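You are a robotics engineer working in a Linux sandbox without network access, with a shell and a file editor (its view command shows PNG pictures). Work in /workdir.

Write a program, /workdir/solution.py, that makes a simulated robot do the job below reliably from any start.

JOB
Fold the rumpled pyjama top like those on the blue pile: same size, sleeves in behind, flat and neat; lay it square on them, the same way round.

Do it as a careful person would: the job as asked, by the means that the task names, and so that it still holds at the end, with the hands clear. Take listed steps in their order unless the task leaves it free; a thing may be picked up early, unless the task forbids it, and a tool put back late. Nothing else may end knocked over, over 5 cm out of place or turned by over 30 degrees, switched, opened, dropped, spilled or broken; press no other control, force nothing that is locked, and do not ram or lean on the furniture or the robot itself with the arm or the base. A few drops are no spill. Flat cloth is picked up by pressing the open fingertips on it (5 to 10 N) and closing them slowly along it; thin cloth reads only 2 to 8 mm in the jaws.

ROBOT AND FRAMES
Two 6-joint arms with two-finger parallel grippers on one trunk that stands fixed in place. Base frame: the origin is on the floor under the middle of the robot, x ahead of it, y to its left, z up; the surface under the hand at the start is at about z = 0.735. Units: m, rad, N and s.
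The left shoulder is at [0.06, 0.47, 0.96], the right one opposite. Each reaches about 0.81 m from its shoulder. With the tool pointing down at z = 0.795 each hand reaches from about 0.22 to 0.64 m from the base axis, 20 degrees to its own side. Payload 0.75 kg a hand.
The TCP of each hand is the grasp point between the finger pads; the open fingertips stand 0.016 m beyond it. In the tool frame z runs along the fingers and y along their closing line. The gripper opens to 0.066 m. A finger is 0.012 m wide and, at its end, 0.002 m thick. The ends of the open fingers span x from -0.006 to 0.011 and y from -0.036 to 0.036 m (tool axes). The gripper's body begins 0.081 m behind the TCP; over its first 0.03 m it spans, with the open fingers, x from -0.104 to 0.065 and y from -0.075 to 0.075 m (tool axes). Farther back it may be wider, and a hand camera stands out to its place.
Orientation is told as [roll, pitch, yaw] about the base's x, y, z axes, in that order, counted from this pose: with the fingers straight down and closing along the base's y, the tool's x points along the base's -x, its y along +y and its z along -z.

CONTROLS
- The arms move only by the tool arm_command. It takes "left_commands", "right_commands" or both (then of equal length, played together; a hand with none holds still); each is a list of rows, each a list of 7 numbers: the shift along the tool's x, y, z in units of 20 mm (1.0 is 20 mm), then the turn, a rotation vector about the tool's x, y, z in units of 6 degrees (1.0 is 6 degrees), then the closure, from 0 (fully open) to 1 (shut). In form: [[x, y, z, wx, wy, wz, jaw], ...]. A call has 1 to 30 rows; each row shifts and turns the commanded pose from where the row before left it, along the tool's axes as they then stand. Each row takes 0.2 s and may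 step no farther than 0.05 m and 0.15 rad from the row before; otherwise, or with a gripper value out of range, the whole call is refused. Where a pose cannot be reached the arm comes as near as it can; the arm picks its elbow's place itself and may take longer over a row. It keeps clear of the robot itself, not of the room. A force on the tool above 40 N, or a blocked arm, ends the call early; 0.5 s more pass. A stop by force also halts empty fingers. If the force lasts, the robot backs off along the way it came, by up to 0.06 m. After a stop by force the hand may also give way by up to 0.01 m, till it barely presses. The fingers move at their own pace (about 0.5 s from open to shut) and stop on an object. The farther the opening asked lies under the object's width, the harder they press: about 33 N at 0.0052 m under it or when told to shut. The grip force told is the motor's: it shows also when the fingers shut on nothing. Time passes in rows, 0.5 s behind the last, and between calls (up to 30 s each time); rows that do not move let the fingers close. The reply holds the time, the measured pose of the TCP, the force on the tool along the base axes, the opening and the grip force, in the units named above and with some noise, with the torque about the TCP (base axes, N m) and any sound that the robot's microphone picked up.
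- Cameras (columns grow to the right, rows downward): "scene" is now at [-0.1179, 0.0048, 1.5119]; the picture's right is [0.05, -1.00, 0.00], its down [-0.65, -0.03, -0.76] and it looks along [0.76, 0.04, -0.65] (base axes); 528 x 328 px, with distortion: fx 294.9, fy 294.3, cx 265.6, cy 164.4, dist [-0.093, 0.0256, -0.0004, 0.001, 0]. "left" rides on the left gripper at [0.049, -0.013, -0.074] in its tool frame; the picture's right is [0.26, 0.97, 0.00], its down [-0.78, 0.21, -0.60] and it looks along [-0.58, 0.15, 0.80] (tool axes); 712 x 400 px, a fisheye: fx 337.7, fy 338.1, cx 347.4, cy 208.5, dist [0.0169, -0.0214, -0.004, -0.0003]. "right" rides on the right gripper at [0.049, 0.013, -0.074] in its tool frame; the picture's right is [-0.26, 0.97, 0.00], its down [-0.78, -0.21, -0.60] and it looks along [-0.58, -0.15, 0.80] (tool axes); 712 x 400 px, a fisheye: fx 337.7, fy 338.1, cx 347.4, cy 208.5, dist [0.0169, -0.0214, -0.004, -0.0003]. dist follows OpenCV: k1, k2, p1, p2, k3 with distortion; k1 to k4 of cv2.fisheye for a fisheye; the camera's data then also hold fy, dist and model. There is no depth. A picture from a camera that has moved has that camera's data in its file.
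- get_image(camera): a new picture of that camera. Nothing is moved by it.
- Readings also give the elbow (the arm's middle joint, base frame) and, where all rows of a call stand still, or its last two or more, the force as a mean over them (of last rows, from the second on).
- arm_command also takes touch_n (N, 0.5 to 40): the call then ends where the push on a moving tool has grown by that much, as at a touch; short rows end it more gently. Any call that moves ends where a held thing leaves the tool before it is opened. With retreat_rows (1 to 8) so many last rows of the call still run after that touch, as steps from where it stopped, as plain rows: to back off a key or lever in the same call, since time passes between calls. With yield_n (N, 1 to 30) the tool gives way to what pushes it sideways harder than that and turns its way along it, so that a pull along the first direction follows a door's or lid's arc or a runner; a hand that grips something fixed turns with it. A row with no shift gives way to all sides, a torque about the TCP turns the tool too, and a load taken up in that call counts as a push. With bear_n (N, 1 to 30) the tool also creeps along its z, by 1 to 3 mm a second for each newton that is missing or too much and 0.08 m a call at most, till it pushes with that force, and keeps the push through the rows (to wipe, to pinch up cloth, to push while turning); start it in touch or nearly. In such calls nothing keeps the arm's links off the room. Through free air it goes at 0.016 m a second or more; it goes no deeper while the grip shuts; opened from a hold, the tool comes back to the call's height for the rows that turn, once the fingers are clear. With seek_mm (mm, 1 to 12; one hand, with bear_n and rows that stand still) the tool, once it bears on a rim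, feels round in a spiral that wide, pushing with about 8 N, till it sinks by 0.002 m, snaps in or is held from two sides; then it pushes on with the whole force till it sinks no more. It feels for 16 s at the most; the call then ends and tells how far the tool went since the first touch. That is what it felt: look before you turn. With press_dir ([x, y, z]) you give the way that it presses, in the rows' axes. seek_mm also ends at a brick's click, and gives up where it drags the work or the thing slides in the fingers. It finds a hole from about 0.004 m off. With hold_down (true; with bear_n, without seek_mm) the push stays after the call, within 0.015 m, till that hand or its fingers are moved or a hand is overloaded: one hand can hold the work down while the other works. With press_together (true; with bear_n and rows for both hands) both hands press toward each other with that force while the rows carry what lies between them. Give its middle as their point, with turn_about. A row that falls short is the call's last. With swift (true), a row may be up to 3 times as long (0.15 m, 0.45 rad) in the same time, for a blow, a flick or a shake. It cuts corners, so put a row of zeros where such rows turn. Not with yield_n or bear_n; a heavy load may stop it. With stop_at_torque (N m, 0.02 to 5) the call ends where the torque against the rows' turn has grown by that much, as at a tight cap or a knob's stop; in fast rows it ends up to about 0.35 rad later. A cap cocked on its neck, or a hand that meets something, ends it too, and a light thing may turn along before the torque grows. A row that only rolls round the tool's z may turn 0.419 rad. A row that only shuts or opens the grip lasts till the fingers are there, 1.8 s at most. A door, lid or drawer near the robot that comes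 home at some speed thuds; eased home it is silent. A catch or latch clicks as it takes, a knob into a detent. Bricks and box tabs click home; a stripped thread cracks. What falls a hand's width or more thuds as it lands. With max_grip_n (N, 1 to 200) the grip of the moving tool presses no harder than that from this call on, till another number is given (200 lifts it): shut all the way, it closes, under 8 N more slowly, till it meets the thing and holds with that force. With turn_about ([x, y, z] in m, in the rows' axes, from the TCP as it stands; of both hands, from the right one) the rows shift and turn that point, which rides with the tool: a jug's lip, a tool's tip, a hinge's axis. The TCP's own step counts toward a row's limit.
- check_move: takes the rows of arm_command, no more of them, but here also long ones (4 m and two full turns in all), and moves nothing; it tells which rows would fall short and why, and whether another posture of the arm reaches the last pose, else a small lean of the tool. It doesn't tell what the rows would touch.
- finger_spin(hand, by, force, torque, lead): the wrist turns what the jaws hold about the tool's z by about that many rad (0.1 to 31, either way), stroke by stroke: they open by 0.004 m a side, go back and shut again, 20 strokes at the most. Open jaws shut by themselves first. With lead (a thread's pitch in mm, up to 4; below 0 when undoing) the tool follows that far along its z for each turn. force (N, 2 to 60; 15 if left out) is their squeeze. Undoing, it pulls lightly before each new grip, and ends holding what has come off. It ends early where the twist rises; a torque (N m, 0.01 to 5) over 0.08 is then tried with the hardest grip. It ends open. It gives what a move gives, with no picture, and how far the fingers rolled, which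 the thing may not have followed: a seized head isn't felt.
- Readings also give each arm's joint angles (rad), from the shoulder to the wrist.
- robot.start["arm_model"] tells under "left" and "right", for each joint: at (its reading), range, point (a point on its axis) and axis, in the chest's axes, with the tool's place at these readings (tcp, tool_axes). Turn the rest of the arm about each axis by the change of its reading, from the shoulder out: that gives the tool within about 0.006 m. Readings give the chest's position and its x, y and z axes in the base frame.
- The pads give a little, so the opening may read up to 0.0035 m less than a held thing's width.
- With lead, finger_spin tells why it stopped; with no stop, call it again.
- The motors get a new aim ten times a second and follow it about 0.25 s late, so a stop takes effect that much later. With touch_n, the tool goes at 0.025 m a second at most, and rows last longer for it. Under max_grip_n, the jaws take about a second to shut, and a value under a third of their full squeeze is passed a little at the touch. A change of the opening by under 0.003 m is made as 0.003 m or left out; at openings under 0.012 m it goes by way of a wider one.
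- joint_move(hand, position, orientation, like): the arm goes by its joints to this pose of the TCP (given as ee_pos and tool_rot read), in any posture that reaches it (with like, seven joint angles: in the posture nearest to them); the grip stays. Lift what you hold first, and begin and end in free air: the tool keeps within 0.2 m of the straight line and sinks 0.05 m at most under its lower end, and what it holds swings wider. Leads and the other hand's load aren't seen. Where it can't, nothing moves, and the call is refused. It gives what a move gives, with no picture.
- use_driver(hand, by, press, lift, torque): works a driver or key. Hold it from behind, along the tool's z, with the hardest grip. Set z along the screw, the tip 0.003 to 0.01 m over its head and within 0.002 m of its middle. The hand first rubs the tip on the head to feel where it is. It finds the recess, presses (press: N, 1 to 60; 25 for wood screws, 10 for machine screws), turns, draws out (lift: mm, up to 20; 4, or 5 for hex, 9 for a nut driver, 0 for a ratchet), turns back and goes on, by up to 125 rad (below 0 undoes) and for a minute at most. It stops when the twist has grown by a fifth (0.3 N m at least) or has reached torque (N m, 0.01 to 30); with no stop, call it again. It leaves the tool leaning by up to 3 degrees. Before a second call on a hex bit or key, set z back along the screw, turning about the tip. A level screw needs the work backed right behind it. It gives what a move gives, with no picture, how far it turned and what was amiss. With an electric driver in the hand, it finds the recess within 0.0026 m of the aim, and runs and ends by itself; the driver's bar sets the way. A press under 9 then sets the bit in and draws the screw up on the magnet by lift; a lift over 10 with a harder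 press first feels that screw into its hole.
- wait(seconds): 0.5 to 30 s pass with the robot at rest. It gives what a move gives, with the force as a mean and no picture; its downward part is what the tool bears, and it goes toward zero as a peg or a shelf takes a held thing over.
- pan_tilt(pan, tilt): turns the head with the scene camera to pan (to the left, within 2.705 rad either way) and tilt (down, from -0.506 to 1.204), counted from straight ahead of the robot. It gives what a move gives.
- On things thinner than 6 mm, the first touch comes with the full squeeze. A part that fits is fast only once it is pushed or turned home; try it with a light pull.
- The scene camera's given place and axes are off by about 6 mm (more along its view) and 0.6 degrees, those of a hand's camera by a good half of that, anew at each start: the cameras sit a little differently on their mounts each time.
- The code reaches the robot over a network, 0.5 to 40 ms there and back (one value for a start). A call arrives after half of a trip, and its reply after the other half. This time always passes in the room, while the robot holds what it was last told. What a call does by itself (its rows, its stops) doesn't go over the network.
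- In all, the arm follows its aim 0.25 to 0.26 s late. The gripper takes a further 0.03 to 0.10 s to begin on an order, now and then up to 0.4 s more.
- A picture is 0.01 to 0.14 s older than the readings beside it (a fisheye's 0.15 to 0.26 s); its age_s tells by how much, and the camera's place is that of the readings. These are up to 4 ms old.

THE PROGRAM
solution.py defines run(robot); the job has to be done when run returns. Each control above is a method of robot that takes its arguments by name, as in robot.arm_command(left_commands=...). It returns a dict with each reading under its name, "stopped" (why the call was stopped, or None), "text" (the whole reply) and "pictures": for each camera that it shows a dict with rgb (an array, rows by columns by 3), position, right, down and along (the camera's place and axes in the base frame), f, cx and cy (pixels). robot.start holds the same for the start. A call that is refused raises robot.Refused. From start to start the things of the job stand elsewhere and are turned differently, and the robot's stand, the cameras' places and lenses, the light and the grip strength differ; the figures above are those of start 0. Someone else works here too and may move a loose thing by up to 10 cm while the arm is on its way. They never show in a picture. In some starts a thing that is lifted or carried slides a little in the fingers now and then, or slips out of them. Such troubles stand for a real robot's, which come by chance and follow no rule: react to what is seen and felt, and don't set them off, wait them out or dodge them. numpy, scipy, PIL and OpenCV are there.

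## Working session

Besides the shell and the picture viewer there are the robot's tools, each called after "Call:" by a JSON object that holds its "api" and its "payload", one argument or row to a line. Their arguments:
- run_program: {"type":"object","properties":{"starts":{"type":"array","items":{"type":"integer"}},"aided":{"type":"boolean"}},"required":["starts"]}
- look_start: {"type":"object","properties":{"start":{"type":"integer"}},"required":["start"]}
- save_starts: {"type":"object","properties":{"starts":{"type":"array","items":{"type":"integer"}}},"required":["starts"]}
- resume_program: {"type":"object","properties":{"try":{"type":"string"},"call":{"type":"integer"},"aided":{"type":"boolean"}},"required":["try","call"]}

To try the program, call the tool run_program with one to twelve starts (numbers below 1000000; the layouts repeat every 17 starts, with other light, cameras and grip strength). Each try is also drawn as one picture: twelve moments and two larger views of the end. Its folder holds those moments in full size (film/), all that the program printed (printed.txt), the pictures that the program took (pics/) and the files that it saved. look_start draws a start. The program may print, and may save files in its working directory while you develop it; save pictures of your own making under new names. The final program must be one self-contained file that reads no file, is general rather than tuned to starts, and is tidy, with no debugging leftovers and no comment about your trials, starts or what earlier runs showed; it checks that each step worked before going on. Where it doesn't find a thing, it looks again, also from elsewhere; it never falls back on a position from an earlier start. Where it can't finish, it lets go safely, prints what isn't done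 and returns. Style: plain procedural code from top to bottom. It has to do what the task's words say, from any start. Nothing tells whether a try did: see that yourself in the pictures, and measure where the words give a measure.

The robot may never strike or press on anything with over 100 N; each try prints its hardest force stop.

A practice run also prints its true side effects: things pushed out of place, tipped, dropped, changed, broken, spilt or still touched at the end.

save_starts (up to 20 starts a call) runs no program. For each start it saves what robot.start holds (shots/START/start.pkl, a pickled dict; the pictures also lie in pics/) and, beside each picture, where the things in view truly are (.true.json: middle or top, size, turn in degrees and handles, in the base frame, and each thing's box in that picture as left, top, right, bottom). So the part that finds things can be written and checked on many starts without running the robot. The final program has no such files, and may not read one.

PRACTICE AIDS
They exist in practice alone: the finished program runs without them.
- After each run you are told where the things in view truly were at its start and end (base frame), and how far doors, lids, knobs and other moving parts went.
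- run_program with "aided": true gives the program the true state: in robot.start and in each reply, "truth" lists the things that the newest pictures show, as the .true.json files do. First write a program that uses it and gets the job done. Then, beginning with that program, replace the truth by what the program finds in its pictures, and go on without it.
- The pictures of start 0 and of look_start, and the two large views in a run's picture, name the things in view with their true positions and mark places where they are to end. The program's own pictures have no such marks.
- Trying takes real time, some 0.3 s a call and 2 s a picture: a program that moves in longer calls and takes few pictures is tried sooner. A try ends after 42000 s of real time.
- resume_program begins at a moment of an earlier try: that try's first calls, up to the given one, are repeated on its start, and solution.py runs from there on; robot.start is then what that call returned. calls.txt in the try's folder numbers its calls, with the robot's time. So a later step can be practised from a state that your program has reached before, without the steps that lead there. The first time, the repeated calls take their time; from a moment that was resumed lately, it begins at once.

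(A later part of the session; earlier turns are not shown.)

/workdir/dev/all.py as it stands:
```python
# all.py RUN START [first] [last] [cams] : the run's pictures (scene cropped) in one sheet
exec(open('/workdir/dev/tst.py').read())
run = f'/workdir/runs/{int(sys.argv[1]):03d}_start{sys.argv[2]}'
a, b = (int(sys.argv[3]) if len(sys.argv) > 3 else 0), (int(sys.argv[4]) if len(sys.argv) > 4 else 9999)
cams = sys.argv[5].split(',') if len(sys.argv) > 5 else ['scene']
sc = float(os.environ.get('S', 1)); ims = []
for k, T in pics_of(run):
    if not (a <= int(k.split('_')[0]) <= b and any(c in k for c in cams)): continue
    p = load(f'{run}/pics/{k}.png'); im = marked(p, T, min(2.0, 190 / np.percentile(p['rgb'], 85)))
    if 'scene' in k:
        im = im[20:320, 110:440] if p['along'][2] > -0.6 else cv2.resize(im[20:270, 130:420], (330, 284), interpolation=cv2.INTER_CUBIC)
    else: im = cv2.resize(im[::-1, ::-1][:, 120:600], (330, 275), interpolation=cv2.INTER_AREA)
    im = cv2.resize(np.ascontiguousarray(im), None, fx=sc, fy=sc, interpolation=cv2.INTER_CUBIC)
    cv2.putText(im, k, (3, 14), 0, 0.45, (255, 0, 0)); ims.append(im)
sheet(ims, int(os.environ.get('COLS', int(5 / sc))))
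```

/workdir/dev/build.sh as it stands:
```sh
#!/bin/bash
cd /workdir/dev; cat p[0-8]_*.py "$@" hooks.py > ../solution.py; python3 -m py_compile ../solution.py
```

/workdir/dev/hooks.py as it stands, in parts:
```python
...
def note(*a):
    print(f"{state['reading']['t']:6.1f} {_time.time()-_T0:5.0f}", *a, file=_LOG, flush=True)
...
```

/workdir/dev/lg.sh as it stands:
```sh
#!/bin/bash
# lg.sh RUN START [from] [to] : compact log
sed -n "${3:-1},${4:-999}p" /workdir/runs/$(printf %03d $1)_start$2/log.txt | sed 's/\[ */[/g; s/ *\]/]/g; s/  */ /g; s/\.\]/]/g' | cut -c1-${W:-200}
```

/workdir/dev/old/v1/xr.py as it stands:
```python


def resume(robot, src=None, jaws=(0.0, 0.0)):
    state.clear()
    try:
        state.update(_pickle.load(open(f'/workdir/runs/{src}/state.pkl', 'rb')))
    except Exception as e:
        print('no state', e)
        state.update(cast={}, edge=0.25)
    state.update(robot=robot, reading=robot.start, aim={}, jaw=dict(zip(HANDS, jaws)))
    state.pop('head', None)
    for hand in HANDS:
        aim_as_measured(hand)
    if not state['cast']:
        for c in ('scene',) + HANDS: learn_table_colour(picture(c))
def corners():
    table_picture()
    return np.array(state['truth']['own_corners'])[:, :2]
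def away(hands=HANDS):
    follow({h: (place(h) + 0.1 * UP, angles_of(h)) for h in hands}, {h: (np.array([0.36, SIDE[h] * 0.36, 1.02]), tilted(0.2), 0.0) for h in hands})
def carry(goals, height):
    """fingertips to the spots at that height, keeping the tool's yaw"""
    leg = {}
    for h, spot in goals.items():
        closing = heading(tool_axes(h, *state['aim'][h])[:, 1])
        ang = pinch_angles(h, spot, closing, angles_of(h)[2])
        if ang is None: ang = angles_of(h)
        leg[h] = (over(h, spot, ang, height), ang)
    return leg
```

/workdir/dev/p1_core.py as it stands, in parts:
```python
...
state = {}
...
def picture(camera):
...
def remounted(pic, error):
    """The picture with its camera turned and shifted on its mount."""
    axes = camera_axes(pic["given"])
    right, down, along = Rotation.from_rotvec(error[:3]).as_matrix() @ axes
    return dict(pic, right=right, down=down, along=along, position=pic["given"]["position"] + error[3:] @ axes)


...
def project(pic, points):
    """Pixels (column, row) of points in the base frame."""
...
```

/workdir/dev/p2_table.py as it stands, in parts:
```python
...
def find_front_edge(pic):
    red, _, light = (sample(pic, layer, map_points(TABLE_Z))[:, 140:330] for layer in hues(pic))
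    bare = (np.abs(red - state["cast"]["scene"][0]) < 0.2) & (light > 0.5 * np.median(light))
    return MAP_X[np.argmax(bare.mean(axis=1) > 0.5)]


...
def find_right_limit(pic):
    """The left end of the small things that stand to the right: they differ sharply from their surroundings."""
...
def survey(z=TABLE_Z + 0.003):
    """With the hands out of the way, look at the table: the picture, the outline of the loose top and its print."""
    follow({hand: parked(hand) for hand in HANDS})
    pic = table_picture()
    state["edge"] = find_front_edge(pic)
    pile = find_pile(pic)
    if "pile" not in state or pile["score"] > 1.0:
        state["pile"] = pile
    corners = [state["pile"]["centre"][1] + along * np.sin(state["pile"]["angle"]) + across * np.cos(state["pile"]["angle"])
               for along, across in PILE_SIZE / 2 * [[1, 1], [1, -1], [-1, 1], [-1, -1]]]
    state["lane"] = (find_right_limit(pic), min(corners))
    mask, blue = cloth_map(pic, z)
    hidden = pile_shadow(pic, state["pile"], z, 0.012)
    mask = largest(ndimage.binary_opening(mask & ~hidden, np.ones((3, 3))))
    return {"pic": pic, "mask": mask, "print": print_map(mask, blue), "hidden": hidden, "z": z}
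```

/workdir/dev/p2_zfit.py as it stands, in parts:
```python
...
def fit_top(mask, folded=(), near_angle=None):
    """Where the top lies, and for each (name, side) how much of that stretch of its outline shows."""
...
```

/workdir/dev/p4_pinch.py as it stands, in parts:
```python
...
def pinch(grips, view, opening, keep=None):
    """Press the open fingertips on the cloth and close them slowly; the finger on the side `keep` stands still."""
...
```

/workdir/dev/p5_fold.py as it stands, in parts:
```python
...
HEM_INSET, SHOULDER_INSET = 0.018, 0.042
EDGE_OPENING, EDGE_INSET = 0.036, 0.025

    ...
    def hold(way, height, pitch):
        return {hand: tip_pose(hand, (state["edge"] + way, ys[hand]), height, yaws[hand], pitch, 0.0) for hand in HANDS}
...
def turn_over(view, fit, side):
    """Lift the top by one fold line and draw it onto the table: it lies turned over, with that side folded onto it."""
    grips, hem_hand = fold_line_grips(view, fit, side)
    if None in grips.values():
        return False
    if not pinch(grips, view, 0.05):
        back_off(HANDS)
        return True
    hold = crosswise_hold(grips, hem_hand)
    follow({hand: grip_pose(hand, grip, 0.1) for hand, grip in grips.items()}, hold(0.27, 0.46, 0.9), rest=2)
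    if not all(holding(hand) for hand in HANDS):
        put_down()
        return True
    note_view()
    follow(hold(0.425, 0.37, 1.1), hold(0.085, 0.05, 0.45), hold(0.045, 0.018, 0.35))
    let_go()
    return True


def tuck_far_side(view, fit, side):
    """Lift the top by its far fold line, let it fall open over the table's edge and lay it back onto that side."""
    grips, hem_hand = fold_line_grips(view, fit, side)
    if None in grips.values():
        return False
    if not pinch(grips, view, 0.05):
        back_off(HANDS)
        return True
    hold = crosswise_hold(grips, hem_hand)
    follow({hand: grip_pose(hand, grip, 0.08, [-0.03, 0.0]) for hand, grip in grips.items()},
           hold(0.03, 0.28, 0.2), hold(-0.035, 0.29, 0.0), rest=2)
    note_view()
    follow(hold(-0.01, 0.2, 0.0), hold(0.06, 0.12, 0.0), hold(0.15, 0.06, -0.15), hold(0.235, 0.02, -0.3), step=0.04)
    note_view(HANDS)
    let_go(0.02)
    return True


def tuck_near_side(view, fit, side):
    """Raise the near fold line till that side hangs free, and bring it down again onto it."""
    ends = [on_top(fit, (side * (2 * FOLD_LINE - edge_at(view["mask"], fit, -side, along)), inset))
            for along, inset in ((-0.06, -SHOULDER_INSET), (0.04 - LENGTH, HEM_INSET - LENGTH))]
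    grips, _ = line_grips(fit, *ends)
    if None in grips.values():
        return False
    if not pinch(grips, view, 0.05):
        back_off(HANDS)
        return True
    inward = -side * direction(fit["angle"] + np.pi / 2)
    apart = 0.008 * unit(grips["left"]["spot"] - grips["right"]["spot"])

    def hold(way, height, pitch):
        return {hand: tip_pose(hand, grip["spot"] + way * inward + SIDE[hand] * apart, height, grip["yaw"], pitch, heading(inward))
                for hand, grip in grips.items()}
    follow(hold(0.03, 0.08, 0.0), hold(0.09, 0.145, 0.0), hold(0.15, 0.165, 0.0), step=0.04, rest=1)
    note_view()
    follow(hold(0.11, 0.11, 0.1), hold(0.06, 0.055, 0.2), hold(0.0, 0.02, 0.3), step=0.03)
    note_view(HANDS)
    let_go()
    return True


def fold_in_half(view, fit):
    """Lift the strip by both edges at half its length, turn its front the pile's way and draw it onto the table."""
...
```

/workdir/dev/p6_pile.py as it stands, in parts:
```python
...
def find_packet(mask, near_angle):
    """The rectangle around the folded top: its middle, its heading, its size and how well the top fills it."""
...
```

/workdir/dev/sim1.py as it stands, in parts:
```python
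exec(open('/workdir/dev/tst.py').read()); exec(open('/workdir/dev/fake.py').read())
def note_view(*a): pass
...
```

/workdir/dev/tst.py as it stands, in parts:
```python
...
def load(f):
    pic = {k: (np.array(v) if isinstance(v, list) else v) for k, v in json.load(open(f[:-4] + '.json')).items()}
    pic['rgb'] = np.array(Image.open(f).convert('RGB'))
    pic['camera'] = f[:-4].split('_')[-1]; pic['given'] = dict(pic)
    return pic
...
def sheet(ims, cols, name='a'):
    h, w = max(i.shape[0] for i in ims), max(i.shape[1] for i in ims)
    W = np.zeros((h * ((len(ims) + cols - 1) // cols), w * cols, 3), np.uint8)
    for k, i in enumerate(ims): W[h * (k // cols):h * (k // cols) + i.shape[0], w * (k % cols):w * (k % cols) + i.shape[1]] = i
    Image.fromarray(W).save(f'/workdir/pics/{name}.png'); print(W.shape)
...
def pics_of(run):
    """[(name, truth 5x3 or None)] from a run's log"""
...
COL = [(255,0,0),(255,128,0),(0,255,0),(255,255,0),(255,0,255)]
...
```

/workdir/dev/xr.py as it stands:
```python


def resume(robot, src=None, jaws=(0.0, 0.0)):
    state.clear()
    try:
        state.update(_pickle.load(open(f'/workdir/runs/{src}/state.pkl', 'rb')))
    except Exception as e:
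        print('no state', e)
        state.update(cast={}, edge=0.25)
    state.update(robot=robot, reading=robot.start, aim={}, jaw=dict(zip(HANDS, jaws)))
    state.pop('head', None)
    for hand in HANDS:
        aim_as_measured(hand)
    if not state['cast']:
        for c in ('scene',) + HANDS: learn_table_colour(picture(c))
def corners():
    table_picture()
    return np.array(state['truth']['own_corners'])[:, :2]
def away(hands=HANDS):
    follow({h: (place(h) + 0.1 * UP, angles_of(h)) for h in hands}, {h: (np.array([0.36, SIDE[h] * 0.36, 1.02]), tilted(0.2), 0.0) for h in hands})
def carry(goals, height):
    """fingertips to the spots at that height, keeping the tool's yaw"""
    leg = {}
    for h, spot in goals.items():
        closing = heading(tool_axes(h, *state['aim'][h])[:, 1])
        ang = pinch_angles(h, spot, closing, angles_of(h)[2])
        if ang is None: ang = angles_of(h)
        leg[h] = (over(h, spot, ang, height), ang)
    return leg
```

```bash
cd /workdir/dev; cat > xc.py <<'E'


TRACE = ['pick_heap', 'lowest_from_hand', 'take_lowest', 'sleeve_hand', 'hand_offset', 'pinch', 'find_packet', 'print_centre']
def note_view(hands=()):
    picture('scene')
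    for h in hands: picture(h)
def tell(fit):
    note('fit', f"{fit['score']:.2f}", fit['nape'], round(np.degrees(fit['angle'])), fit['scale'], {f'{k[0][:3]}{k[1]}': round(float(v), 1) for k, v in sorted(fit['shows'].items())}, 'lane', np.array(state['lane']), 'mount', state['mount'])
E
cat > x5.py <<'E'
def run(robot):
    resume(robot, '014_start10'); state.pop('pile')
    view = survey()
    fit = fit_top(view['mask'], (-1,)); tell(fit)
    tuck_far_side(view, fit, 1)
    view = survey()
    fit = fit_top(view['mask'], (1,), fit['angle']); tell(fit)
    tuck_near_side(view, fit, -1)
    view = survey()
    fit = fit_top(view['mask'], (1, -1), fit['angle']); tell(fit)
    fold_in_half(view, fit)
    view = survey()
    find_packet(view['mask'], state['pile']['angle'])
E
./build.sh xr.py xc.py x5.py
```

```text
(no output)
```

Call:
{"api": "resume_program", "payload": {
  "try": "014_start10",
  "call": 46,
  "aided": true
}}

```text
start 10: the program ran to its end; ended at 130 s after 34 calls; force stops 2, the hardest at 42 N; side effects: none; picture: runs/015_start10/film.png
truly, at the start (base frame, m): rumpled pyjama top middle [0.475, -0.005, 0.757], its own corners (two of the hem, then the upper outer ends) [[0.427, -0.033, 0.738], [0.478, 0.001, 0.737], [0.514, -0.063, 0.736], [0.42, 0.105, 0.736]], the middle of its top edge [0.517, 0.035, 0.737], 22% lying open; folded pyjama top middle [0.478, 0.344, 0.766], turned -59.0 degrees; folded pyjama top middle [0.484, 0.349, 0.745], turned -61.0 degrees; slatted drainer middle [0.32, -0.355, 0.744], turned 0.0 degrees; pink soap middle [0.32, -0.47, 0.747], turned 0.0 degrees
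truly, at the end (base frame, m): rumpled pyjama top middle [0.379, -0.042, 0.738], its own corners (two of the hem, then the upper outer ends) [[0.511, 0.179, 0.737], [0.239, 0.177, 0.74], [0.216, -0.143, 0.67], [0.367, -0.154, 0.737]], the middle of its top edge [0.41, -0.238, 0.737], 77% lying open; pink soap middle [0.32, -0.47, 0.747], turned 0.0 degrees; soap dish middle [0.32, -0.595, 0.75], turned 0.0 degrees; slatted drainer middle [0.32, -0.355, 0.744], turned 0.0 degrees; soap lid middle [0.32, -0.72, 0.759], turned 0.0 degrees; folded pyjama top middle [0.478, 0.344, 0.766], turned -59.0 degrees; folded pyjama top middle [0.484, 0.349, 0.745], turned -61.0 degrees
```

```bash
cd /workdir/dev; W=260 ./lg.sh 15 10; python3 all.py 15 10 0 999 scene,left,right
```

```text
 81.3 385 #1 1 l[0.241 0.499 1.028] e[2. -1. -2] F[4. 3. -8] w65.0 q4=0.0 r[0.241 -0.501 1.032] e[1. -1. 2] F[5. -1. 2] w65.9 q4=0.0
 82.3 386 #3 pic ['062_scene'] [[0.561, 0.192, 0.737], [0.306, 0.181, 0.75], [0.382, -0.097, 0.746], [0.616, -0.136, 0.736]] [0.363, -0.2, 0.737] 0.81
 82.3 387 fit 0.68 [0.366 -0.195] 261 [1.009 0.975] {'hem-1': 0.8, 'hem1': 0.9, 'nec-1': 1.0, 'nec1': 1.0, 'sho-1': 1.0, 'sho1': 1.0, 'sid-1': 0.2, 'sid1': 1.0, 'sle1': 0.9} lane [-0.27 0.197] mount [-0.006 -0.009 -0.007 0.001 -0.003 0.004]
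 87.4 389 #4 18 l[0.523 0.176 0.806] e[4. 1. 10] F[3. -2. 5] w49.8 q4=-0.0 r[0.471 -0.168 0.802] e[5. -1. 6] F[3. 2. 4] w49.9 q4=-0.0
 87.4 390 #5 pic ['065_right'] [[0.561, 0.192, 0.737], [0.306, 0.181, 0.75], [0.382, -0.097, 0.746], [0.616, -0.136, 0.736]] [0.363, -0.2, 0.737] 0.81
 87.4 390 < hand_offset (right, {pic:<pic>, mask:<(380, 581)>, print:<(380, 581)>, hidden:<(380, 581)>, z:0.738}, [0.467 -0.169]) -> [0.005 -0.006]
 87.4 390 #6 pic ['066_left'] [[0.561, 0.192, 0.737], [0.306, 0.181, 0.75], [0.382, -0.097, 0.746], [0.616, -0.136, 0.736]] [0.363, -0.2, 0.737] 0.81
 87.4 390 < hand_offset (left, {pic:<pic>, mask:<(380, 581)>, print:<(380, 581)>, hidden:<(380, 581)>, z:0.738}, [0.52 0.178]) -> [-0.006 0.001]
 88.7 391 #7 3 l[0.517 0.177 0.766] e[7. 1. 9] F[4. -1. 5] w49.8 q4=-0.0 r[0.472 -0.173 0.767] e[5. -1. 6] F[-1. 0. 5] w49.9 q4=-0.0
 91.4 406 #8 11 l[0.516 0.175 0.753] e[7. -0. -4] F[-10. 7. 12] w7.6 q4=-0.0 r[0.476 -0.172 0.753] e[9. 1. -8] F[3. 1. 11] w5.8 q4=-0.0
 91.4 406 < pinch ({right:{spot:[0.476 -0.174], yaw:1.416, pitch:0.000}, left:{spot:[0.517 0.178], yaw:-1.725, pitch:0.000}}, {pic:<pic>, mask:<(380, 581)>, print:<(38 -> True
 94.6 425 #9 13 l[0.219 0.165 1.028] e[4. -1. -13] F[4. -6. -4] w3.2 q4=-0.0 r[0.221 -0.199 1.029] e[6. -0. -12] F[4. 6. -3] w3.1 q4=-0.0
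 94.6 426 #10 pic ['071_scene'] [[0.238, 0.184, 1.009], [0.195, 0.174, 0.764], [0.178, -0.149, 0.695], [0.255, -0.159, 0.881]] [0.227, -0.237, 0.931] 0.16
 97.6 442 #11 12 l[0.49 0.168 0.769] e[1. 1. -1] F[-20. 12. 3] w3.2 q4=0.1 r[0.493 -0.201 0.766] e[3. -3. -4] F[-19. -9. 2] w3.1 q4=0.1
 97.6 443 #12 pic ['073_scene'] [[0.507, 0.182, 0.747], [0.239, 0.177, 0.743], [0.209, -0.143, 0.672], [0.367, -0.156, 0.737]] [0.41, -0.24, 0.737] 0.76
 97.6 443 #13 pic ['074_left'] [[0.507, 0.182, 0.747], [0.239, 0.177, 0.743], [0.209, -0.143, 0.672], [0.367, -0.156, 0.737]] [0.41, -0.24, 0.737] 0.76
 97.6 444 #14 pic ['075_right'] [[0.507, 0.182, 0.747], [0.239, 0.177, 0.742], [0.21, -0.143, 0.672], [0.367, -0.156, 0.737]] [0.41, -0.24, 0.737] 0.76
 99.4 452 #15 1 l[0.492 0.167 0.769] e[2. 0. -2] F[-22. 14. 3] w46.2 q4=0.1 r[0.493 -0.201 0.765] e[4. -3. -5] F[-10. -4. 4] w46.2 q4=0.1
 100.6 455 #16 3 l[0.509 0.165 0.843] e[-0. -1. -27] F[-2. 1. -6] w46.2 q4=0.1 r[0.507 -0.203 0.844] e[-3. -4. -27] F[-4. -0. -7] w46.2 q4=0.1
 104.0 457 #17 14 l[0.243 0.496 1.027] e[3. -4. -3] F[9. 1. 5] w64.2 q4=-0.0 r[0.245 -0.502 1.027] e[5. -2. -3] F[8. -0. 2] w64.8 q4=0.0
 104.0 457 #18 pic ['080_scene'] [[0.511, 0.179, 0.737], [0.239, 0.177, 0.74], [0.216, -0.143, 0.67], [0.367, -0.154, 0.737]] [0.41, -0.238, 0.737] 0.77
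 104.0 458 fit 0.33 [0.42 -0.236] 270 [1. 1.005] {'hem-1': 0.0, 'hem1': 0.3, 'nec-1': 0.0, 'nec1': 0.0, 'sho-1': 0.0, 'sho1': 1.0, 'sid-1': 0.0, 'sid1': 1.0, 'sle-1': 0.0} lane [-0.28 0.197] mount [-0.005 -0.009 -0.004 0.001 -0.004 0.002]
 108.5 460 #19 17 l[0.334 0.168 0.798] e[5. 1. 2] F[2. -3. 5] w50.2 q4=-0.0 r[0.334 -0.194 0.795] e[7. -3. -1] F[2. 2. 5] w49.5 q4=-0.0
 108.5 460 #20 pic ['082_right'] [[0.511, 0.179, 0.737], [0.239, 0.177, 0.74], [0.216, -0.143, 0.67], [0.367, -0.154, 0.737]] [0.41, -0.238, 0.737] 0.77
 108.5 460 < hand_offset (right, {pic:<pic>, mask:<(380, 581)>, print:<(380, 581)>, hidden:<(380, 581)>, z:0.738}, [0.327 -0.193]) -> None
 108.5 460 < pinch ({right:{spot:[0.327 -0.193], yaw:1.564, pitch:0.000}, left:{spot:[0.329 0.169], yaw:-1.577, pitch:0.000}}, {pic:<pic>, mask:<(380, 581)>, print:<(38 -> False
 109.3 461 #21 1 l[0.334 0.168 0.796] e[5. 2. 0] F[-1. -0. 3] w46.2 q4=-0.0 r[0.334 -0.194 0.794] e[7. -3. -2] F[0. -0. 4] w46.5 q4=-0.0
 110.5 461 #22 3 l[0.331 0.169 0.901] e[2. 3. -15] F[-0. 1. -8] w46.2 q4=-0.0 r[0.328 -0.197 0.898] e[1. -7. -18] F[-0. -1. -8] w46.5 q4=-0.0
 114.4 463 #23 14 l[0.243 0.498 1.025] e[3. -2. -5] F[8. -0. 0] w65.2 q4=0.0 r[0.241 -0.499 1.025] e[1. 1. -5] F[3. 1. -8] w65.8 q4=0.0
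 114.4 464 #24 pic ['087_scene'] [[0.511, 0.179, 0.737], [0.239, 0.177, 0.74], [0.216, -0.143, 0.67], [0.367, -0.154, 0.737]] [0.41, -0.238, 0.737] 0.77
 114.4 464 fit 0.39 [0.579 -0.235] 270 [0.999 1.002] {'hem-1': 0.4, 'hem1': 0.0, 'nec-1': 0.0, 'nec1': 0.0, 'sho-1': 1.0, 'sho1': 0.0, 'sid-1': 1.0, 'sid1': 0.0} lane [-0.28 0.197] mount [-0.005 -0.009 -0.004 0.001 -0.004 0.002]
 119.2 467 #25 19 l[0.567 -0.004 0.874] e[-1. 7. 81] F[-21. 20. 1] w35.0 q4=0.3 r[0.495 -0.035 0.874] e[2. -13. 79] F[-20. -21. -2] w34.9 q4=0.3 !! right hand out of reach, approached as far as the arm can: row 16 (row 16: the arm would meet the other arm; sho
 119.2 467 #26 pic ['089_left'] [[0.511, 0.179, 0.737], [0.239, 0.177, 0.74], [0.216, -0.143, 0.67], [0.367, -0.154, 0.737]] [0.41, -0.238, 0.737] 0.77
 119.2 467 < hand_offset (left, {pic:<pic>, mask:<(380, 581)>, print:<(380, 581)>, hidden:<(380, 581)>, z:0.738}, [0.572 -0.018]) -> [-0. -0]
 119.2 468 #27 pic ['090_right'] [[0.511, 0.179, 0.737], [0.239, 0.177, 0.74], [0.216, -0.143, 0.67], [0.367, -0.154, 0.737]] [0.41, -0.238, 0.737] 0.77
 119.2 468 < hand_offset (right, {pic:<pic>, mask:<(380, 581)>, print:<(380, 581)>, hidden:<(380, 581)>, z:0.738}, [0.493 -0.018]) -> [-0. -0]
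 120.1 468 #28 6 l[0.569 -0.005 0.859] e[1. 6. 94] F[-16. 16. 4] w34.9 q4=0.3 r[0.495 -0.035 0.867] e[2. -14. 101] F[-19. -21. -3] w35.0 q4=0.3 !! right hand out of reach, approached as far as the arm can: row 1 (row 1: the arm would meet the other arm; short 
 120.8 469 #29 1 l[0.571 -0.003 0.859] e[4. 8. 0] F[-13. 15. 5] w34.7 q4=0.3 r[0.497 -0.033 0.867] e[5. -12. -0] F[-21. -24. -4] w34.8 q4=0.3 !! left hand out of reach, approached as far as the arm can: row 1 (row 1: the arm would meet the other arm; short by 
 123.6 470 #30 9 l[0.576 -0.002 0.836] e[19. 11. -23] F[11. -8. 0] w0.0 q4=0.3 r[0.501 -0.023 0.849] e[-15. 10. -18] F[6. 5. 1] w0.3 q4=0.3 !! stopped in row 9 (right hand): the force on the tool passed its limit at 40 N (the readings are from after the stop) 
 123.6 470 < pinch ({left:{spot:[0.581 -0.009], yaw:-0.971, pitch:0.730}, right:{spot:[0.501 -0.02], yaw:1.570, pitch:0.350}}, {pic:<pic>, mask:<(380, 581)>, print:<( -> False
 125.1 471 #31 1 l[0.589 0.012 0.837] e[14. 14. 9] F[17. -5. 0] w45.3 q4=0.3 r[0.497 -0.02 0.848] e[-4. 3. 8] F[-1. 2. 2] w45.0 q4=0.3
 126.2 472 #32 3 l[0.585 0.01 0.937] e[9. 12. -11] F[2. 3. -6] w46.0 q4=0.2 r[0.496 -0.02 0.946] e[-5. 3. -14] F[5. 8. -3] w45.5 q4=0.3
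 129.9 474 #33 16 l[0.239 0.5 1.039] e[-1. 0. 9] F[7. 2. 2] w65.1 q4=0.0 r[0.242 -0.5 1.038] e[2. 0. 8] F[9. -1. 5] w65.5 q4=0.0
 129.9 474 #34 pic ['099_scene'] [[0.511, 0.179, 0.737], [0.239, 0.177, 0.74], [0.216, -0.143, 0.67], [0.367, -0.154, 0.737]] [0.41, -0.238, 0.737] 0.77
 129.9 475 < find_packet (<(380, 581)>, 0.524) -> {centre:[0.503 -0.021], angle:0.087, size:[0.063 0.413], fill:0.499}
(852, 1650, 3)
```

View /workdir/pics/a.png

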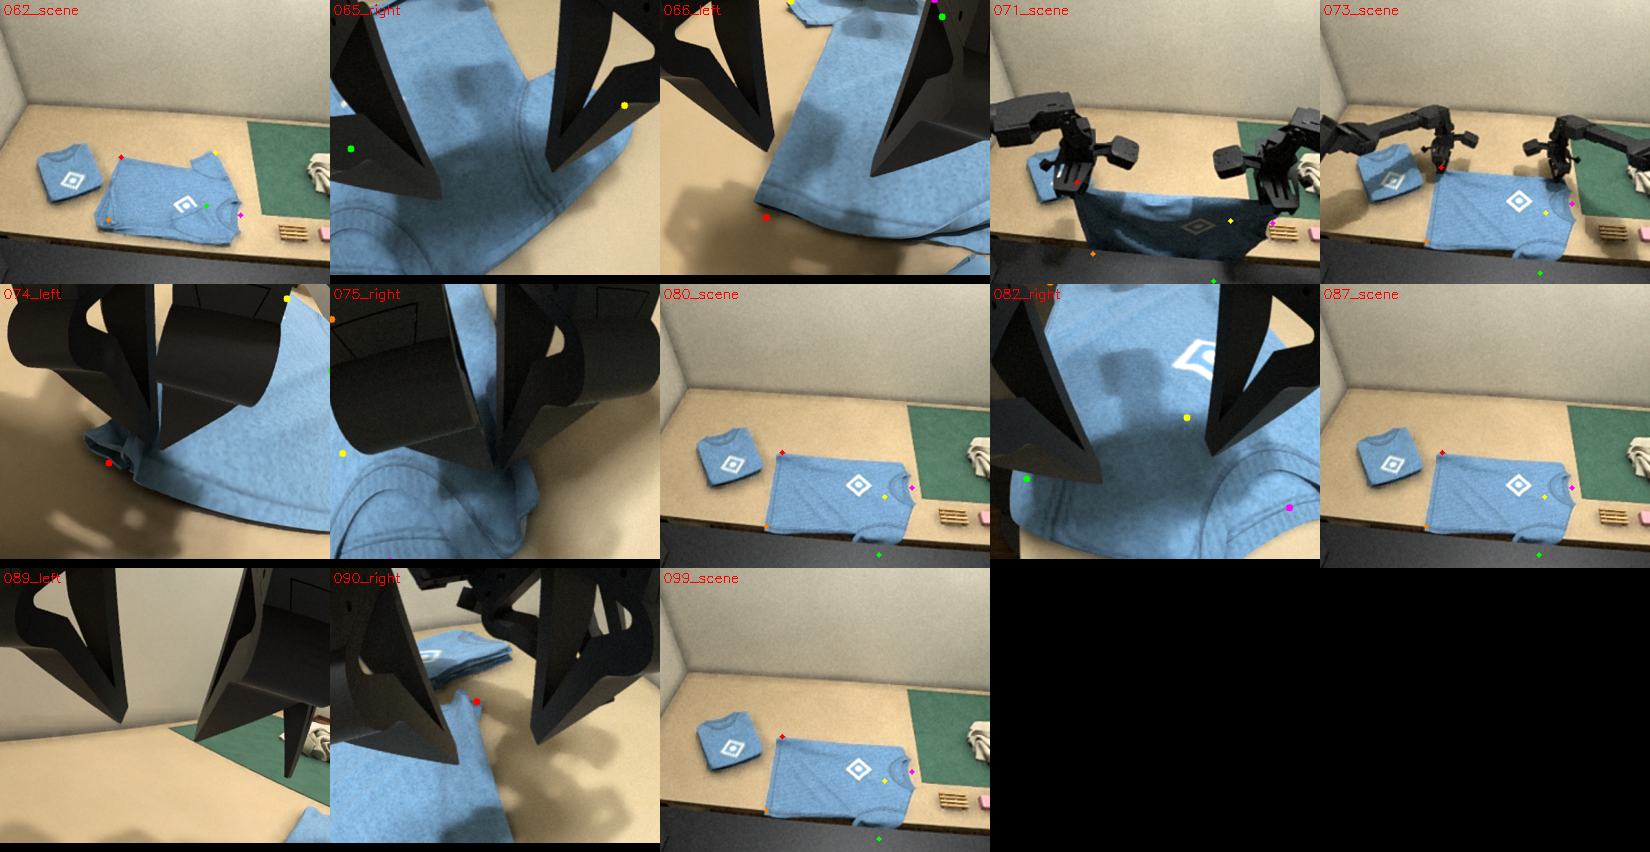

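```bash
cd /workdir/dev; python3 - <<'E'
s=open('p2_table.py').read()
s=s.replace('''    state["edge"] = find_front_edge(pic)
''','''    first = remounted(state.setdefault("first_picture", pic), state["mount"])
    state["edge"] = find_front_edge(first)
''').replace('find_right_limit(pic), min','find_right_limit(first), min')
open('p2_table.py','w').write(s)
s=open('p5_fold.py').read()
s=s.replace("hold(0.15, 0.06, -0.15), hold(0.235, 0.02, -0.3), step=0.04)","hold(0.13, 0.06, -0.15), hold(0.175, 0.01, -0.3), hold(0.225, 0.008, -0.3), step=0.04)")
s=s.replace("hold(0.06, 0.055, 0.2), hold(0.0, 0.02, 0.3), step=0.03)","hold(0.08, 0.055, 0.3), hold(0.055, 0.01, 0.4), hold(0.012, 0.008, 0.4), step=0.03)")
s=s.replace("pinch(grips, view, 0.05)","pinch(grips, view, LINE_OPENING)").replace("EDGE_OPENING, EDGE_INSET = 0.036, 0.025","LINE_OPENING, EDGE_OPENING, EDGE_INSET = 0.04, 0.036, 0.025")
open('p5_fold.py','w').write(s)
E
./build.sh xr.py xc.py x5.py
```

```text
(no output)
```

Call:
{"api": "resume_program", "payload": {
  "try": "014_start10",
  "call": 46,
  "aided": true
}}

```text
start 10: the program ran to its end; ended at 150 s after 52 calls; force stops 0; side effects: none; picture: runs/016_start10/film.png
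truly, at the start (base frame, m): rumpled pyjama top middle [0.475, -0.005, 0.757], its own corners (two of the hem, then the upper outer ends) [[0.427, -0.033, 0.738], [0.478, 0.001, 0.737], [0.514, -0.063, 0.736], [0.42, 0.105, 0.736]], the middle of its top edge [0.517, 0.035, 0.737], 22% lying open; folded pyjama top middle [0.478, 0.344, 0.766], turned -59.0 degrees; folded pyjama top middle [0.484, 0.349, 0.745], turned -61.0 degrees; slatted drainer middle [0.32, -0.355, 0.744], turned 0.0 degrees; pink soap middle [0.32, -0.47, 0.747], turned 0.0 degrees
truly, at the end (base frame, m): rumpled pyjama top middle [0.402, 0.019, 0.749], its own corners (two of the hem, then the upper outer ends) [[0.401, 0.059, 0.737], [0.491, 0.001, 0.741], [0.482, 0.038, 0.736], [0.384, 0.158, 0.736]], the middle of its top edge [0.526, 0.024, 0.737], 39% lying open; pink soap middle [0.32, -0.47, 0.747], turned 0.0 degrees; soap dish middle [0.32, -0.595, 0.75], turned 0.0 degrees; slatted drainer middle [0.32, -0.355, 0.744], turned 0.0 degrees; soap lid middle [0.32, -0.72, 0.759], turned 0.0 degrees; folded pyjama top middle [0.478, 0.344, 0.766], turned -59.0 degrees; folded pyjama top middle [0.484, 0.349, 0.745], turned -61.0 degrees
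```

```bash
cd /workdir/dev; W=230 ./lg.sh 16 10 | grep -v " pic \["; python3 all.py 16 10 0 999 scene,left,right
```

```text
 81.3 2 #1 1 l[0.241 0.499 1.028] e[2. -1. -2] F[4. 3. -8] w65.0 q4=0.0 r[0.241 -0.501 1.032] e[1. -1. 2] F[5. -1. 2] w65.9 q4=0.0
 82.3 4 fit 0.69 [0.366 -0.195] 261 [1.009 0.975] {'hem-1': 0.8, 'hem1': 0.9, 'nec-1': 1.0, 'nec1': 1.0, 'sho-1': 1.0, 'sho1': 1.0, 'sid-1': 0.2, 'sid1': 1.0, 'sle1': 0.9} lane [-0.27 0.197] mount [-0.006 -0.009 -0.007 0.001 -0.00
 87.4 6 #4 18 l[0.523 0.176 0.805] e[4. 1. 9] F[4. -3. 6] w40.1 q4=-0.0 r[0.471 -0.167 0.802] e[4. -1. 6] F[4. 2. 4] w38.9 q4=-0.0
 87.4 6 < hand_offset (right, {pic:<pic>, mask:<(380, 581)>, print:<(380, 581)>, hidden:<(380, 581)>, z:0.738}, [0.467 -0.169]) -> [0.003 -0.007]
 87.4 7 < hand_offset (left, {pic:<pic>, mask:<(380, 581)>, print:<(380, 581)>, hidden:<(380, 581)>, z:0.738}, [0.52 0.178]) -> [-0.006 -0]
 88.4 8 #7 2 l[0.515 0.176 0.767] e[6. 1. 9] F[4. -1. 4] w40.1 q4=-0.0 r[0.472 -0.172 0.769] e[6. 1. 8] F[3. 4. 4] w38.9 q4=-0.0
 90.9 20 #8 10 l[0.516 0.174 0.753] e[7. -1. -5] F[-3. 2. 11] w3.9 q4=-0.0 r[0.472 -0.173 0.753] e[6. 0. -8] F[-14. -9. 12] w5.2 q4=-0.0
 90.9 20 < pinch ({right:{spot:[0.472 -0.175], yaw:1.417, pitch:0.000}, left:{spot:[0.517 0.176], yaw:-1.725, pitch:0.000}}, {pic:<pic>, mask:<(380, 581)>, print:<(38 -> True
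 94.1 37 #9 13 l[0.218 0.165 1.026] e[3. -1. -15] F[4. -6. -3] w3.8 q4=-0.0 r[0.221 -0.197 1.03] e[6. 2. -11] F[7. 12. 4] w4.5 q4=-0.0
 97.3 53 #11 13 l[0.479 0.165 0.756] e[-0. -2. -2] F[-18. 11. 4] w3.9 q4=0.1 r[0.483 -0.2 0.758] e[3. -0. -1] F[-18. -9. 5] w4.9 q4=0.1
 98.2 60 #15 1 l[0.475 0.165 0.757] e[-5. -2. -1] F[-24. 13. 13] w43.8 q4=0.2 r[0.48 -0.2 0.759] e[1. -1. 1] F[-15. -7. 11] w44.4 q4=0.1
 99.4 64 #16 3 l[0.5 0.165 0.835] e[0. -2. -23] F[-6. 4. -5] w46.6 q4=0.1 r[0.496 -0.203 0.833] e[-3. -3. -25] F[-3. 0. -7] w46.5 q4=0.1
 102.8 66 #17 14 l[0.243 0.496 1.026] e[3. -4. -4] F[9. 0. 4] w63.6 q4=-0.0 r[0.245 -0.501 1.029] e[5. -1. -1] F[8. -1. 5] w64.0 q4=0.0
 102.8 67 fit 0.64 [0.405 -0.237] 270 [1.017 0.993] {'hem-1': 1.0, 'hem1': 1.0, 'nec-1': 1.0, 'nec1': 1.0, 'sho-1': 1.0, 'sho1': 1.0, 'sid-1': 0.0, 'sid1': 1.0, 'sle-1': 0.2} lane [-0.272 0.198] mount [-0.005 -0.01 -0.005 0.001 -0
 107.3 69 #19 17 l[0.31 0.161 0.797] e[4. 2. 1] F[1. -3. 6] w39.6 q4=-0.0 r[0.317 -0.196 0.795] e[7. -2. -1] F[1. 1. 4] w40.1 q4=-0.0
 107.3 70 < hand_offset (right, {pic:<pic>, mask:<(380, 581)>, print:<(380, 581)>, hidden:<(380, 581)>, z:0.738}, [0.31 -0.196]) -> [-0.001 -0.015]
 107.3 70 < hand_offset (left, {pic:<pic>, mask:<(380, 581)>, print:<(380, 581)>, hidden:<(380, 581)>, z:0.738}, [0.306 0.162]) -> [-0. -0.002]
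 108.4 71 #22 2 l[0.306 0.157 0.765] e[5. 1. -1] F[3. -2. 5] w39.6 q4=-0.0 r[0.309 -0.207 0.768] e[7. -1. 0] F[2. 3. 5] w40.1 q4=-0.0
 111.1 85 #23 10 l[0.308 0.154 0.753] e[6. -2. -13] F[0. 0. 11] w3.5 q4=-0.0 r[0.312 -0.206 0.753] e[10. -0. -15] F[-1. -2. 10] w4.7 q4=-0.0
 111.1 85 < pinch ({right:{spot:[0.312 -0.209], yaw:1.577, pitch:0.000}, left:{spot:[0.308 0.156], yaw:-1.564, pitch:0.000}}, {pic:<pic>, mask:<(380, 581)>, print:<(38 -> True
 113.5 98 #24 9 l[0.456 0.162 0.916] e[-2. -1. 0] F[-15. 9. -3] w3.4 q4=-0.0 r[0.46 -0.214 0.917] e[-2. -1. 1] F[-15. -7. -3] w4.1 q4=-0.0
 116.0 116 #26 10 l[0.319 0.164 0.755] e[5. 2. -3] F[7. -9. -2] w3.4 q4=-0.8 r[0.327 -0.217 0.754] e[9. -3. -4] F[6. 8. -4] w4.7 q4=-1.0
 117.4 127 #30 1 l[0.323 0.162 0.763] e[9. 0. 5] F[0. 5. 10] w45.1 q4=-0.8 r[0.332 -0.217 0.759] e[14. -3. 2] F[9. 5. 4] w45.0 q4=-1.0
 118.5 132 #31 3 l[0.296 0.166 0.849] e[2. 4. -9] F[4. -6. -7] w46.4 q4=-0.6 r[0.302 -0.218 0.853] e[4. -4. -5] F[4. 5. -6] w46.0 q4=-0.6
 121.8 134 #32 14 l[0.239 0.498 1.024] e[-1. -2. -6] F[4. 0. -8] w63.7 q4=-0.0 r[0.241 -0.499 1.028] e[1. 1. -2] F[3. 2. -7] w66.0 q4=-0.0
 121.8 135 fit 0.84 [0.413 -0.231] 272 [0.981 0.992] {'hem-1': 1.0, 'hem1': 1.0, 'nec-1': 0.7, 'nec1': 0.9, 'sho-1': 0.6, 'sho1': 1.0, 'sid-1': 1.0, 'sid1': 1.0} lane [-0.274 0.198] mount [-0.005 -0.01 -0.003 0.002 -0.004 0]
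 126.8 137 #34 19 l[0.488 -0.004 0.797] e[1. 2. 2] F[4. -3. 4] w35.7 q4=0.4 r[0.331 -0.021 0.798] e[3. -2. 2] F[2. 5. 5] w35.0 q4=0.3
 126.8 138 < hand_offset (left, {pic:<pic>, mask:<(380, 581)>, print:<(380, 581)>, hidden:<(380, 581)>, z:0.738}, [0.487 -0.011]) -> [-0.004 -0.005]
 126.8 138 < hand_offset (right, {pic:<pic>, mask:<(380, 581)>, print:<(380, 581)>, hidden:<(380, 581)>, z:0.738}, [0.327 -0.017]) -> [-0.008 -0.001]
 127.9 140 #37 2 l[0.483 -0.007 0.766] e[1. 5. 1] F[-7. 6. 5] w35.7 q4=0.4 r[0.322 -0.021 0.768] e[6. -1. 3] F[3. 3. 5] w35.0 q4=0.3
 130.2 156 #38 9 l[0.474 -0.012 0.755] e[10. 1. -10] F[18. -14. 7] w3.2 q4=0.4 r[0.335 -0.017 0.755] e[1. 1. -10] F[-10. -10. 12] w4.2 q4=0.3
 130.2 156 < pinch ({left:{spot:[0.475 -0.017], yaw:-1.533, pitch:0.450}, right:{spot:[0.335 -0.014], yaw:1.608, pitch:0.350}}, {pic:<pic>, mask:<(380, 581)>, print:<( -> True
 132.1 170 #39 6 l[0.478 -0.052 0.884] e[-5. 5. -35] F[2. -3. -7] w2.3 q4=-0.0 r[0.32 -0.076 0.905] e[2. -1. -14] F[8. 11. -6] w3.5 q4=-0.0
 133.2 176 #41 3 l[0.48 -0.071 0.983] e[-3. -6. -34] F[-2. 1. -8] w2.3 q4=-0.0 r[0.318 -0.087 0.999] e[-1. -1. -19] F[2. 0. -8] w3.5 q4=-0.0
 137.3 210 #43 18 l[0.509 0.179 0.992] e[-0. -3. -15] F[14. -9. 0] w2.3 q4=-0.0 r[0.572 0.016 0.997] e[-4. 1. -6] F[-19. -17. -5] w3.4 q4=-0.0
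 140.2 234 #45 11 l[0.281 0.074 0.774] e[1. 3. -0] F[-5. 10. 4] w2.3 q4=-0.1 r[0.346 -0.097 0.76] e[2. -5. -13] F[8. 11. -6] w3.4 q4=-0.1
 141.8 247 #49 1 l[0.282 0.074 0.774] e[1. 3. -0] F[-1. 3. -1] w20.3 q4=-0.1 r[0.346 -0.097 0.76] e[2. -5. -13] F[7. 7. -7] w20.4 q4=-0.1
 143.6 255 #50 6 l[0.258 0.121 0.88] e[-1. 5. -15] F[-1. 0. -8] w20.3 q4=-0.0 r[0.363 -0.139 0.876] e[-2. -3. -18] F[-2. -1. -9] w20.4 q4=-0.0
 149.6 258 #51 27 l[0.236 0.498 1.027] e[-4. -2. -3] F[-2. -3. -8] w66.0 q4=0.0 r[0.241 -0.5 1.028] e[1. -0. -2] F[2. -2. -8] w65.0 q4=0.0
 149.6 259 < find_packet (<(380, 581)>, 0.524) -> {centre:[0.411 0.026], angle:0.506, size:[0.221 0.294], fill:0.855}
(1420, 1650, 3)
```

View /workdir/pics/a.png

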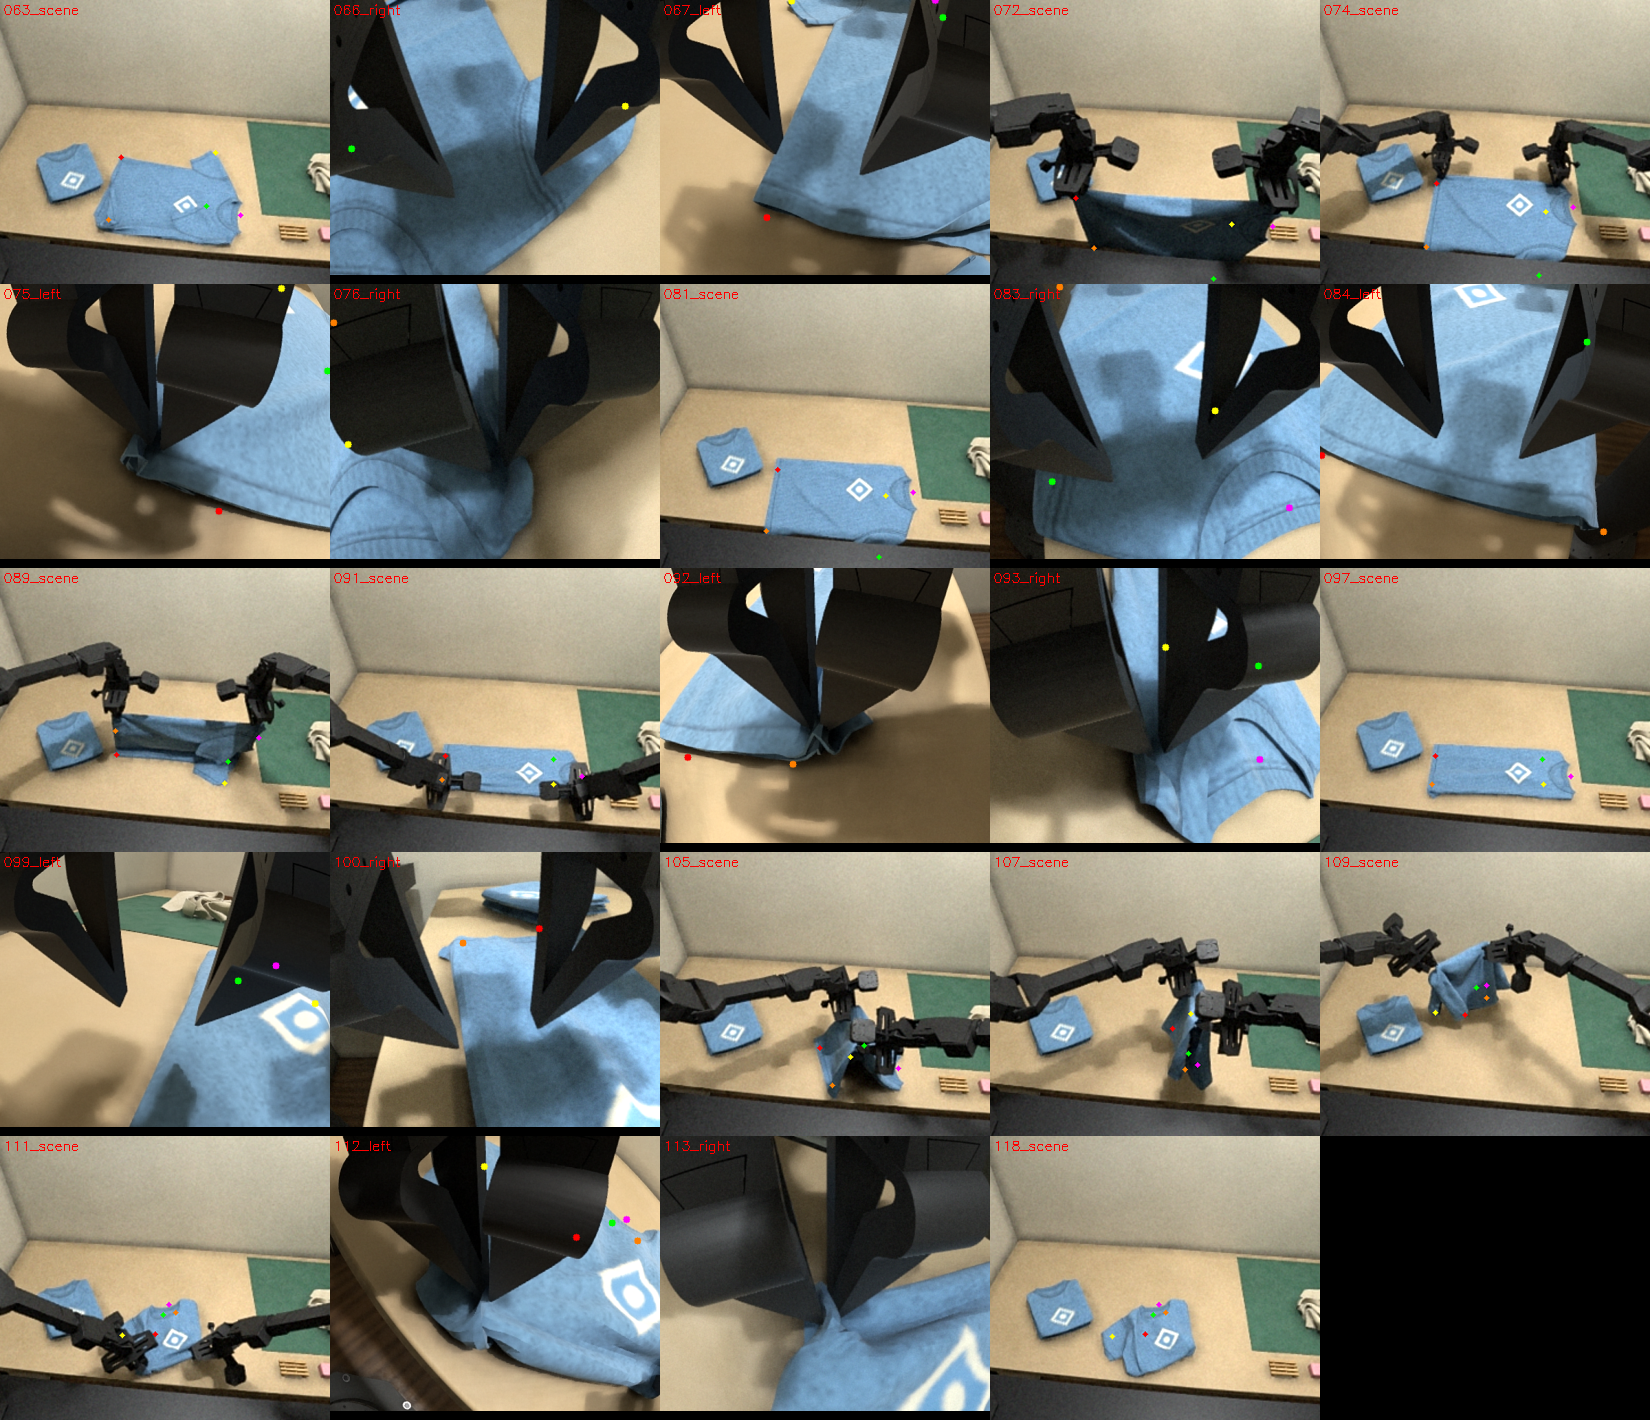

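```bash
cd /workdir/dev; cat > zoom.py <<'E'
# zoom.py RUN START names(comma) [half] : scene crops around the garment
exec(open('/workdir/dev/tst.py').read())
run = f'/workdir/runs/{int(sys.argv[1]):03d}_start{sys.argv[2]}'
half = int(sys.argv[4]) if len(sys.argv) > 4 else 65
ims = []
for k, T in pics_of(run):
    if str(int(k.split('_')[0])) not in sys.argv[3].split(','): continue
    p = load(f'{run}/pics/{k}.png'); im = np.clip(p['rgb'] * min(2.2, 205 / np.percentile(p['rgb'], 85)), 0, 255).astype(np.uint8)
    if 'scene' in k:
        c = project(p, T.mean(axis=0)); x0, y0 = int(np.clip(c[0] - half, 0, 528 - 2 * half)), int(np.clip(c[1] - half, 0, 328 - 2 * half))
        s = 520 / (2 * half); im = cv2.resize(im[y0:y0 + 2 * half, x0:x0 + 2 * half], (520, 520), interpolation=cv2.INTER_CUBIC)
        for i, q in enumerate(project(p, T)): cv2.circle(im, (int((q[0] - x0 + .5) * s), int((q[1] - y0 + .5) * s)), 4, COL[i], -1)
    else: im = cv2.resize(np.ascontiguousarray(im[::-1, ::-1]), (520, 292), interpolation=cv2.INTER_AREA)
    cv2.putText(im, k, (3, 14), 0, 0.5, (255, 0, 0)); ims.append(im)
sheet(ims, 3)
E
python3 zoom.py 16 10 89,97,105,107,109,118
```

```text
(1040, 1560, 3)
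```

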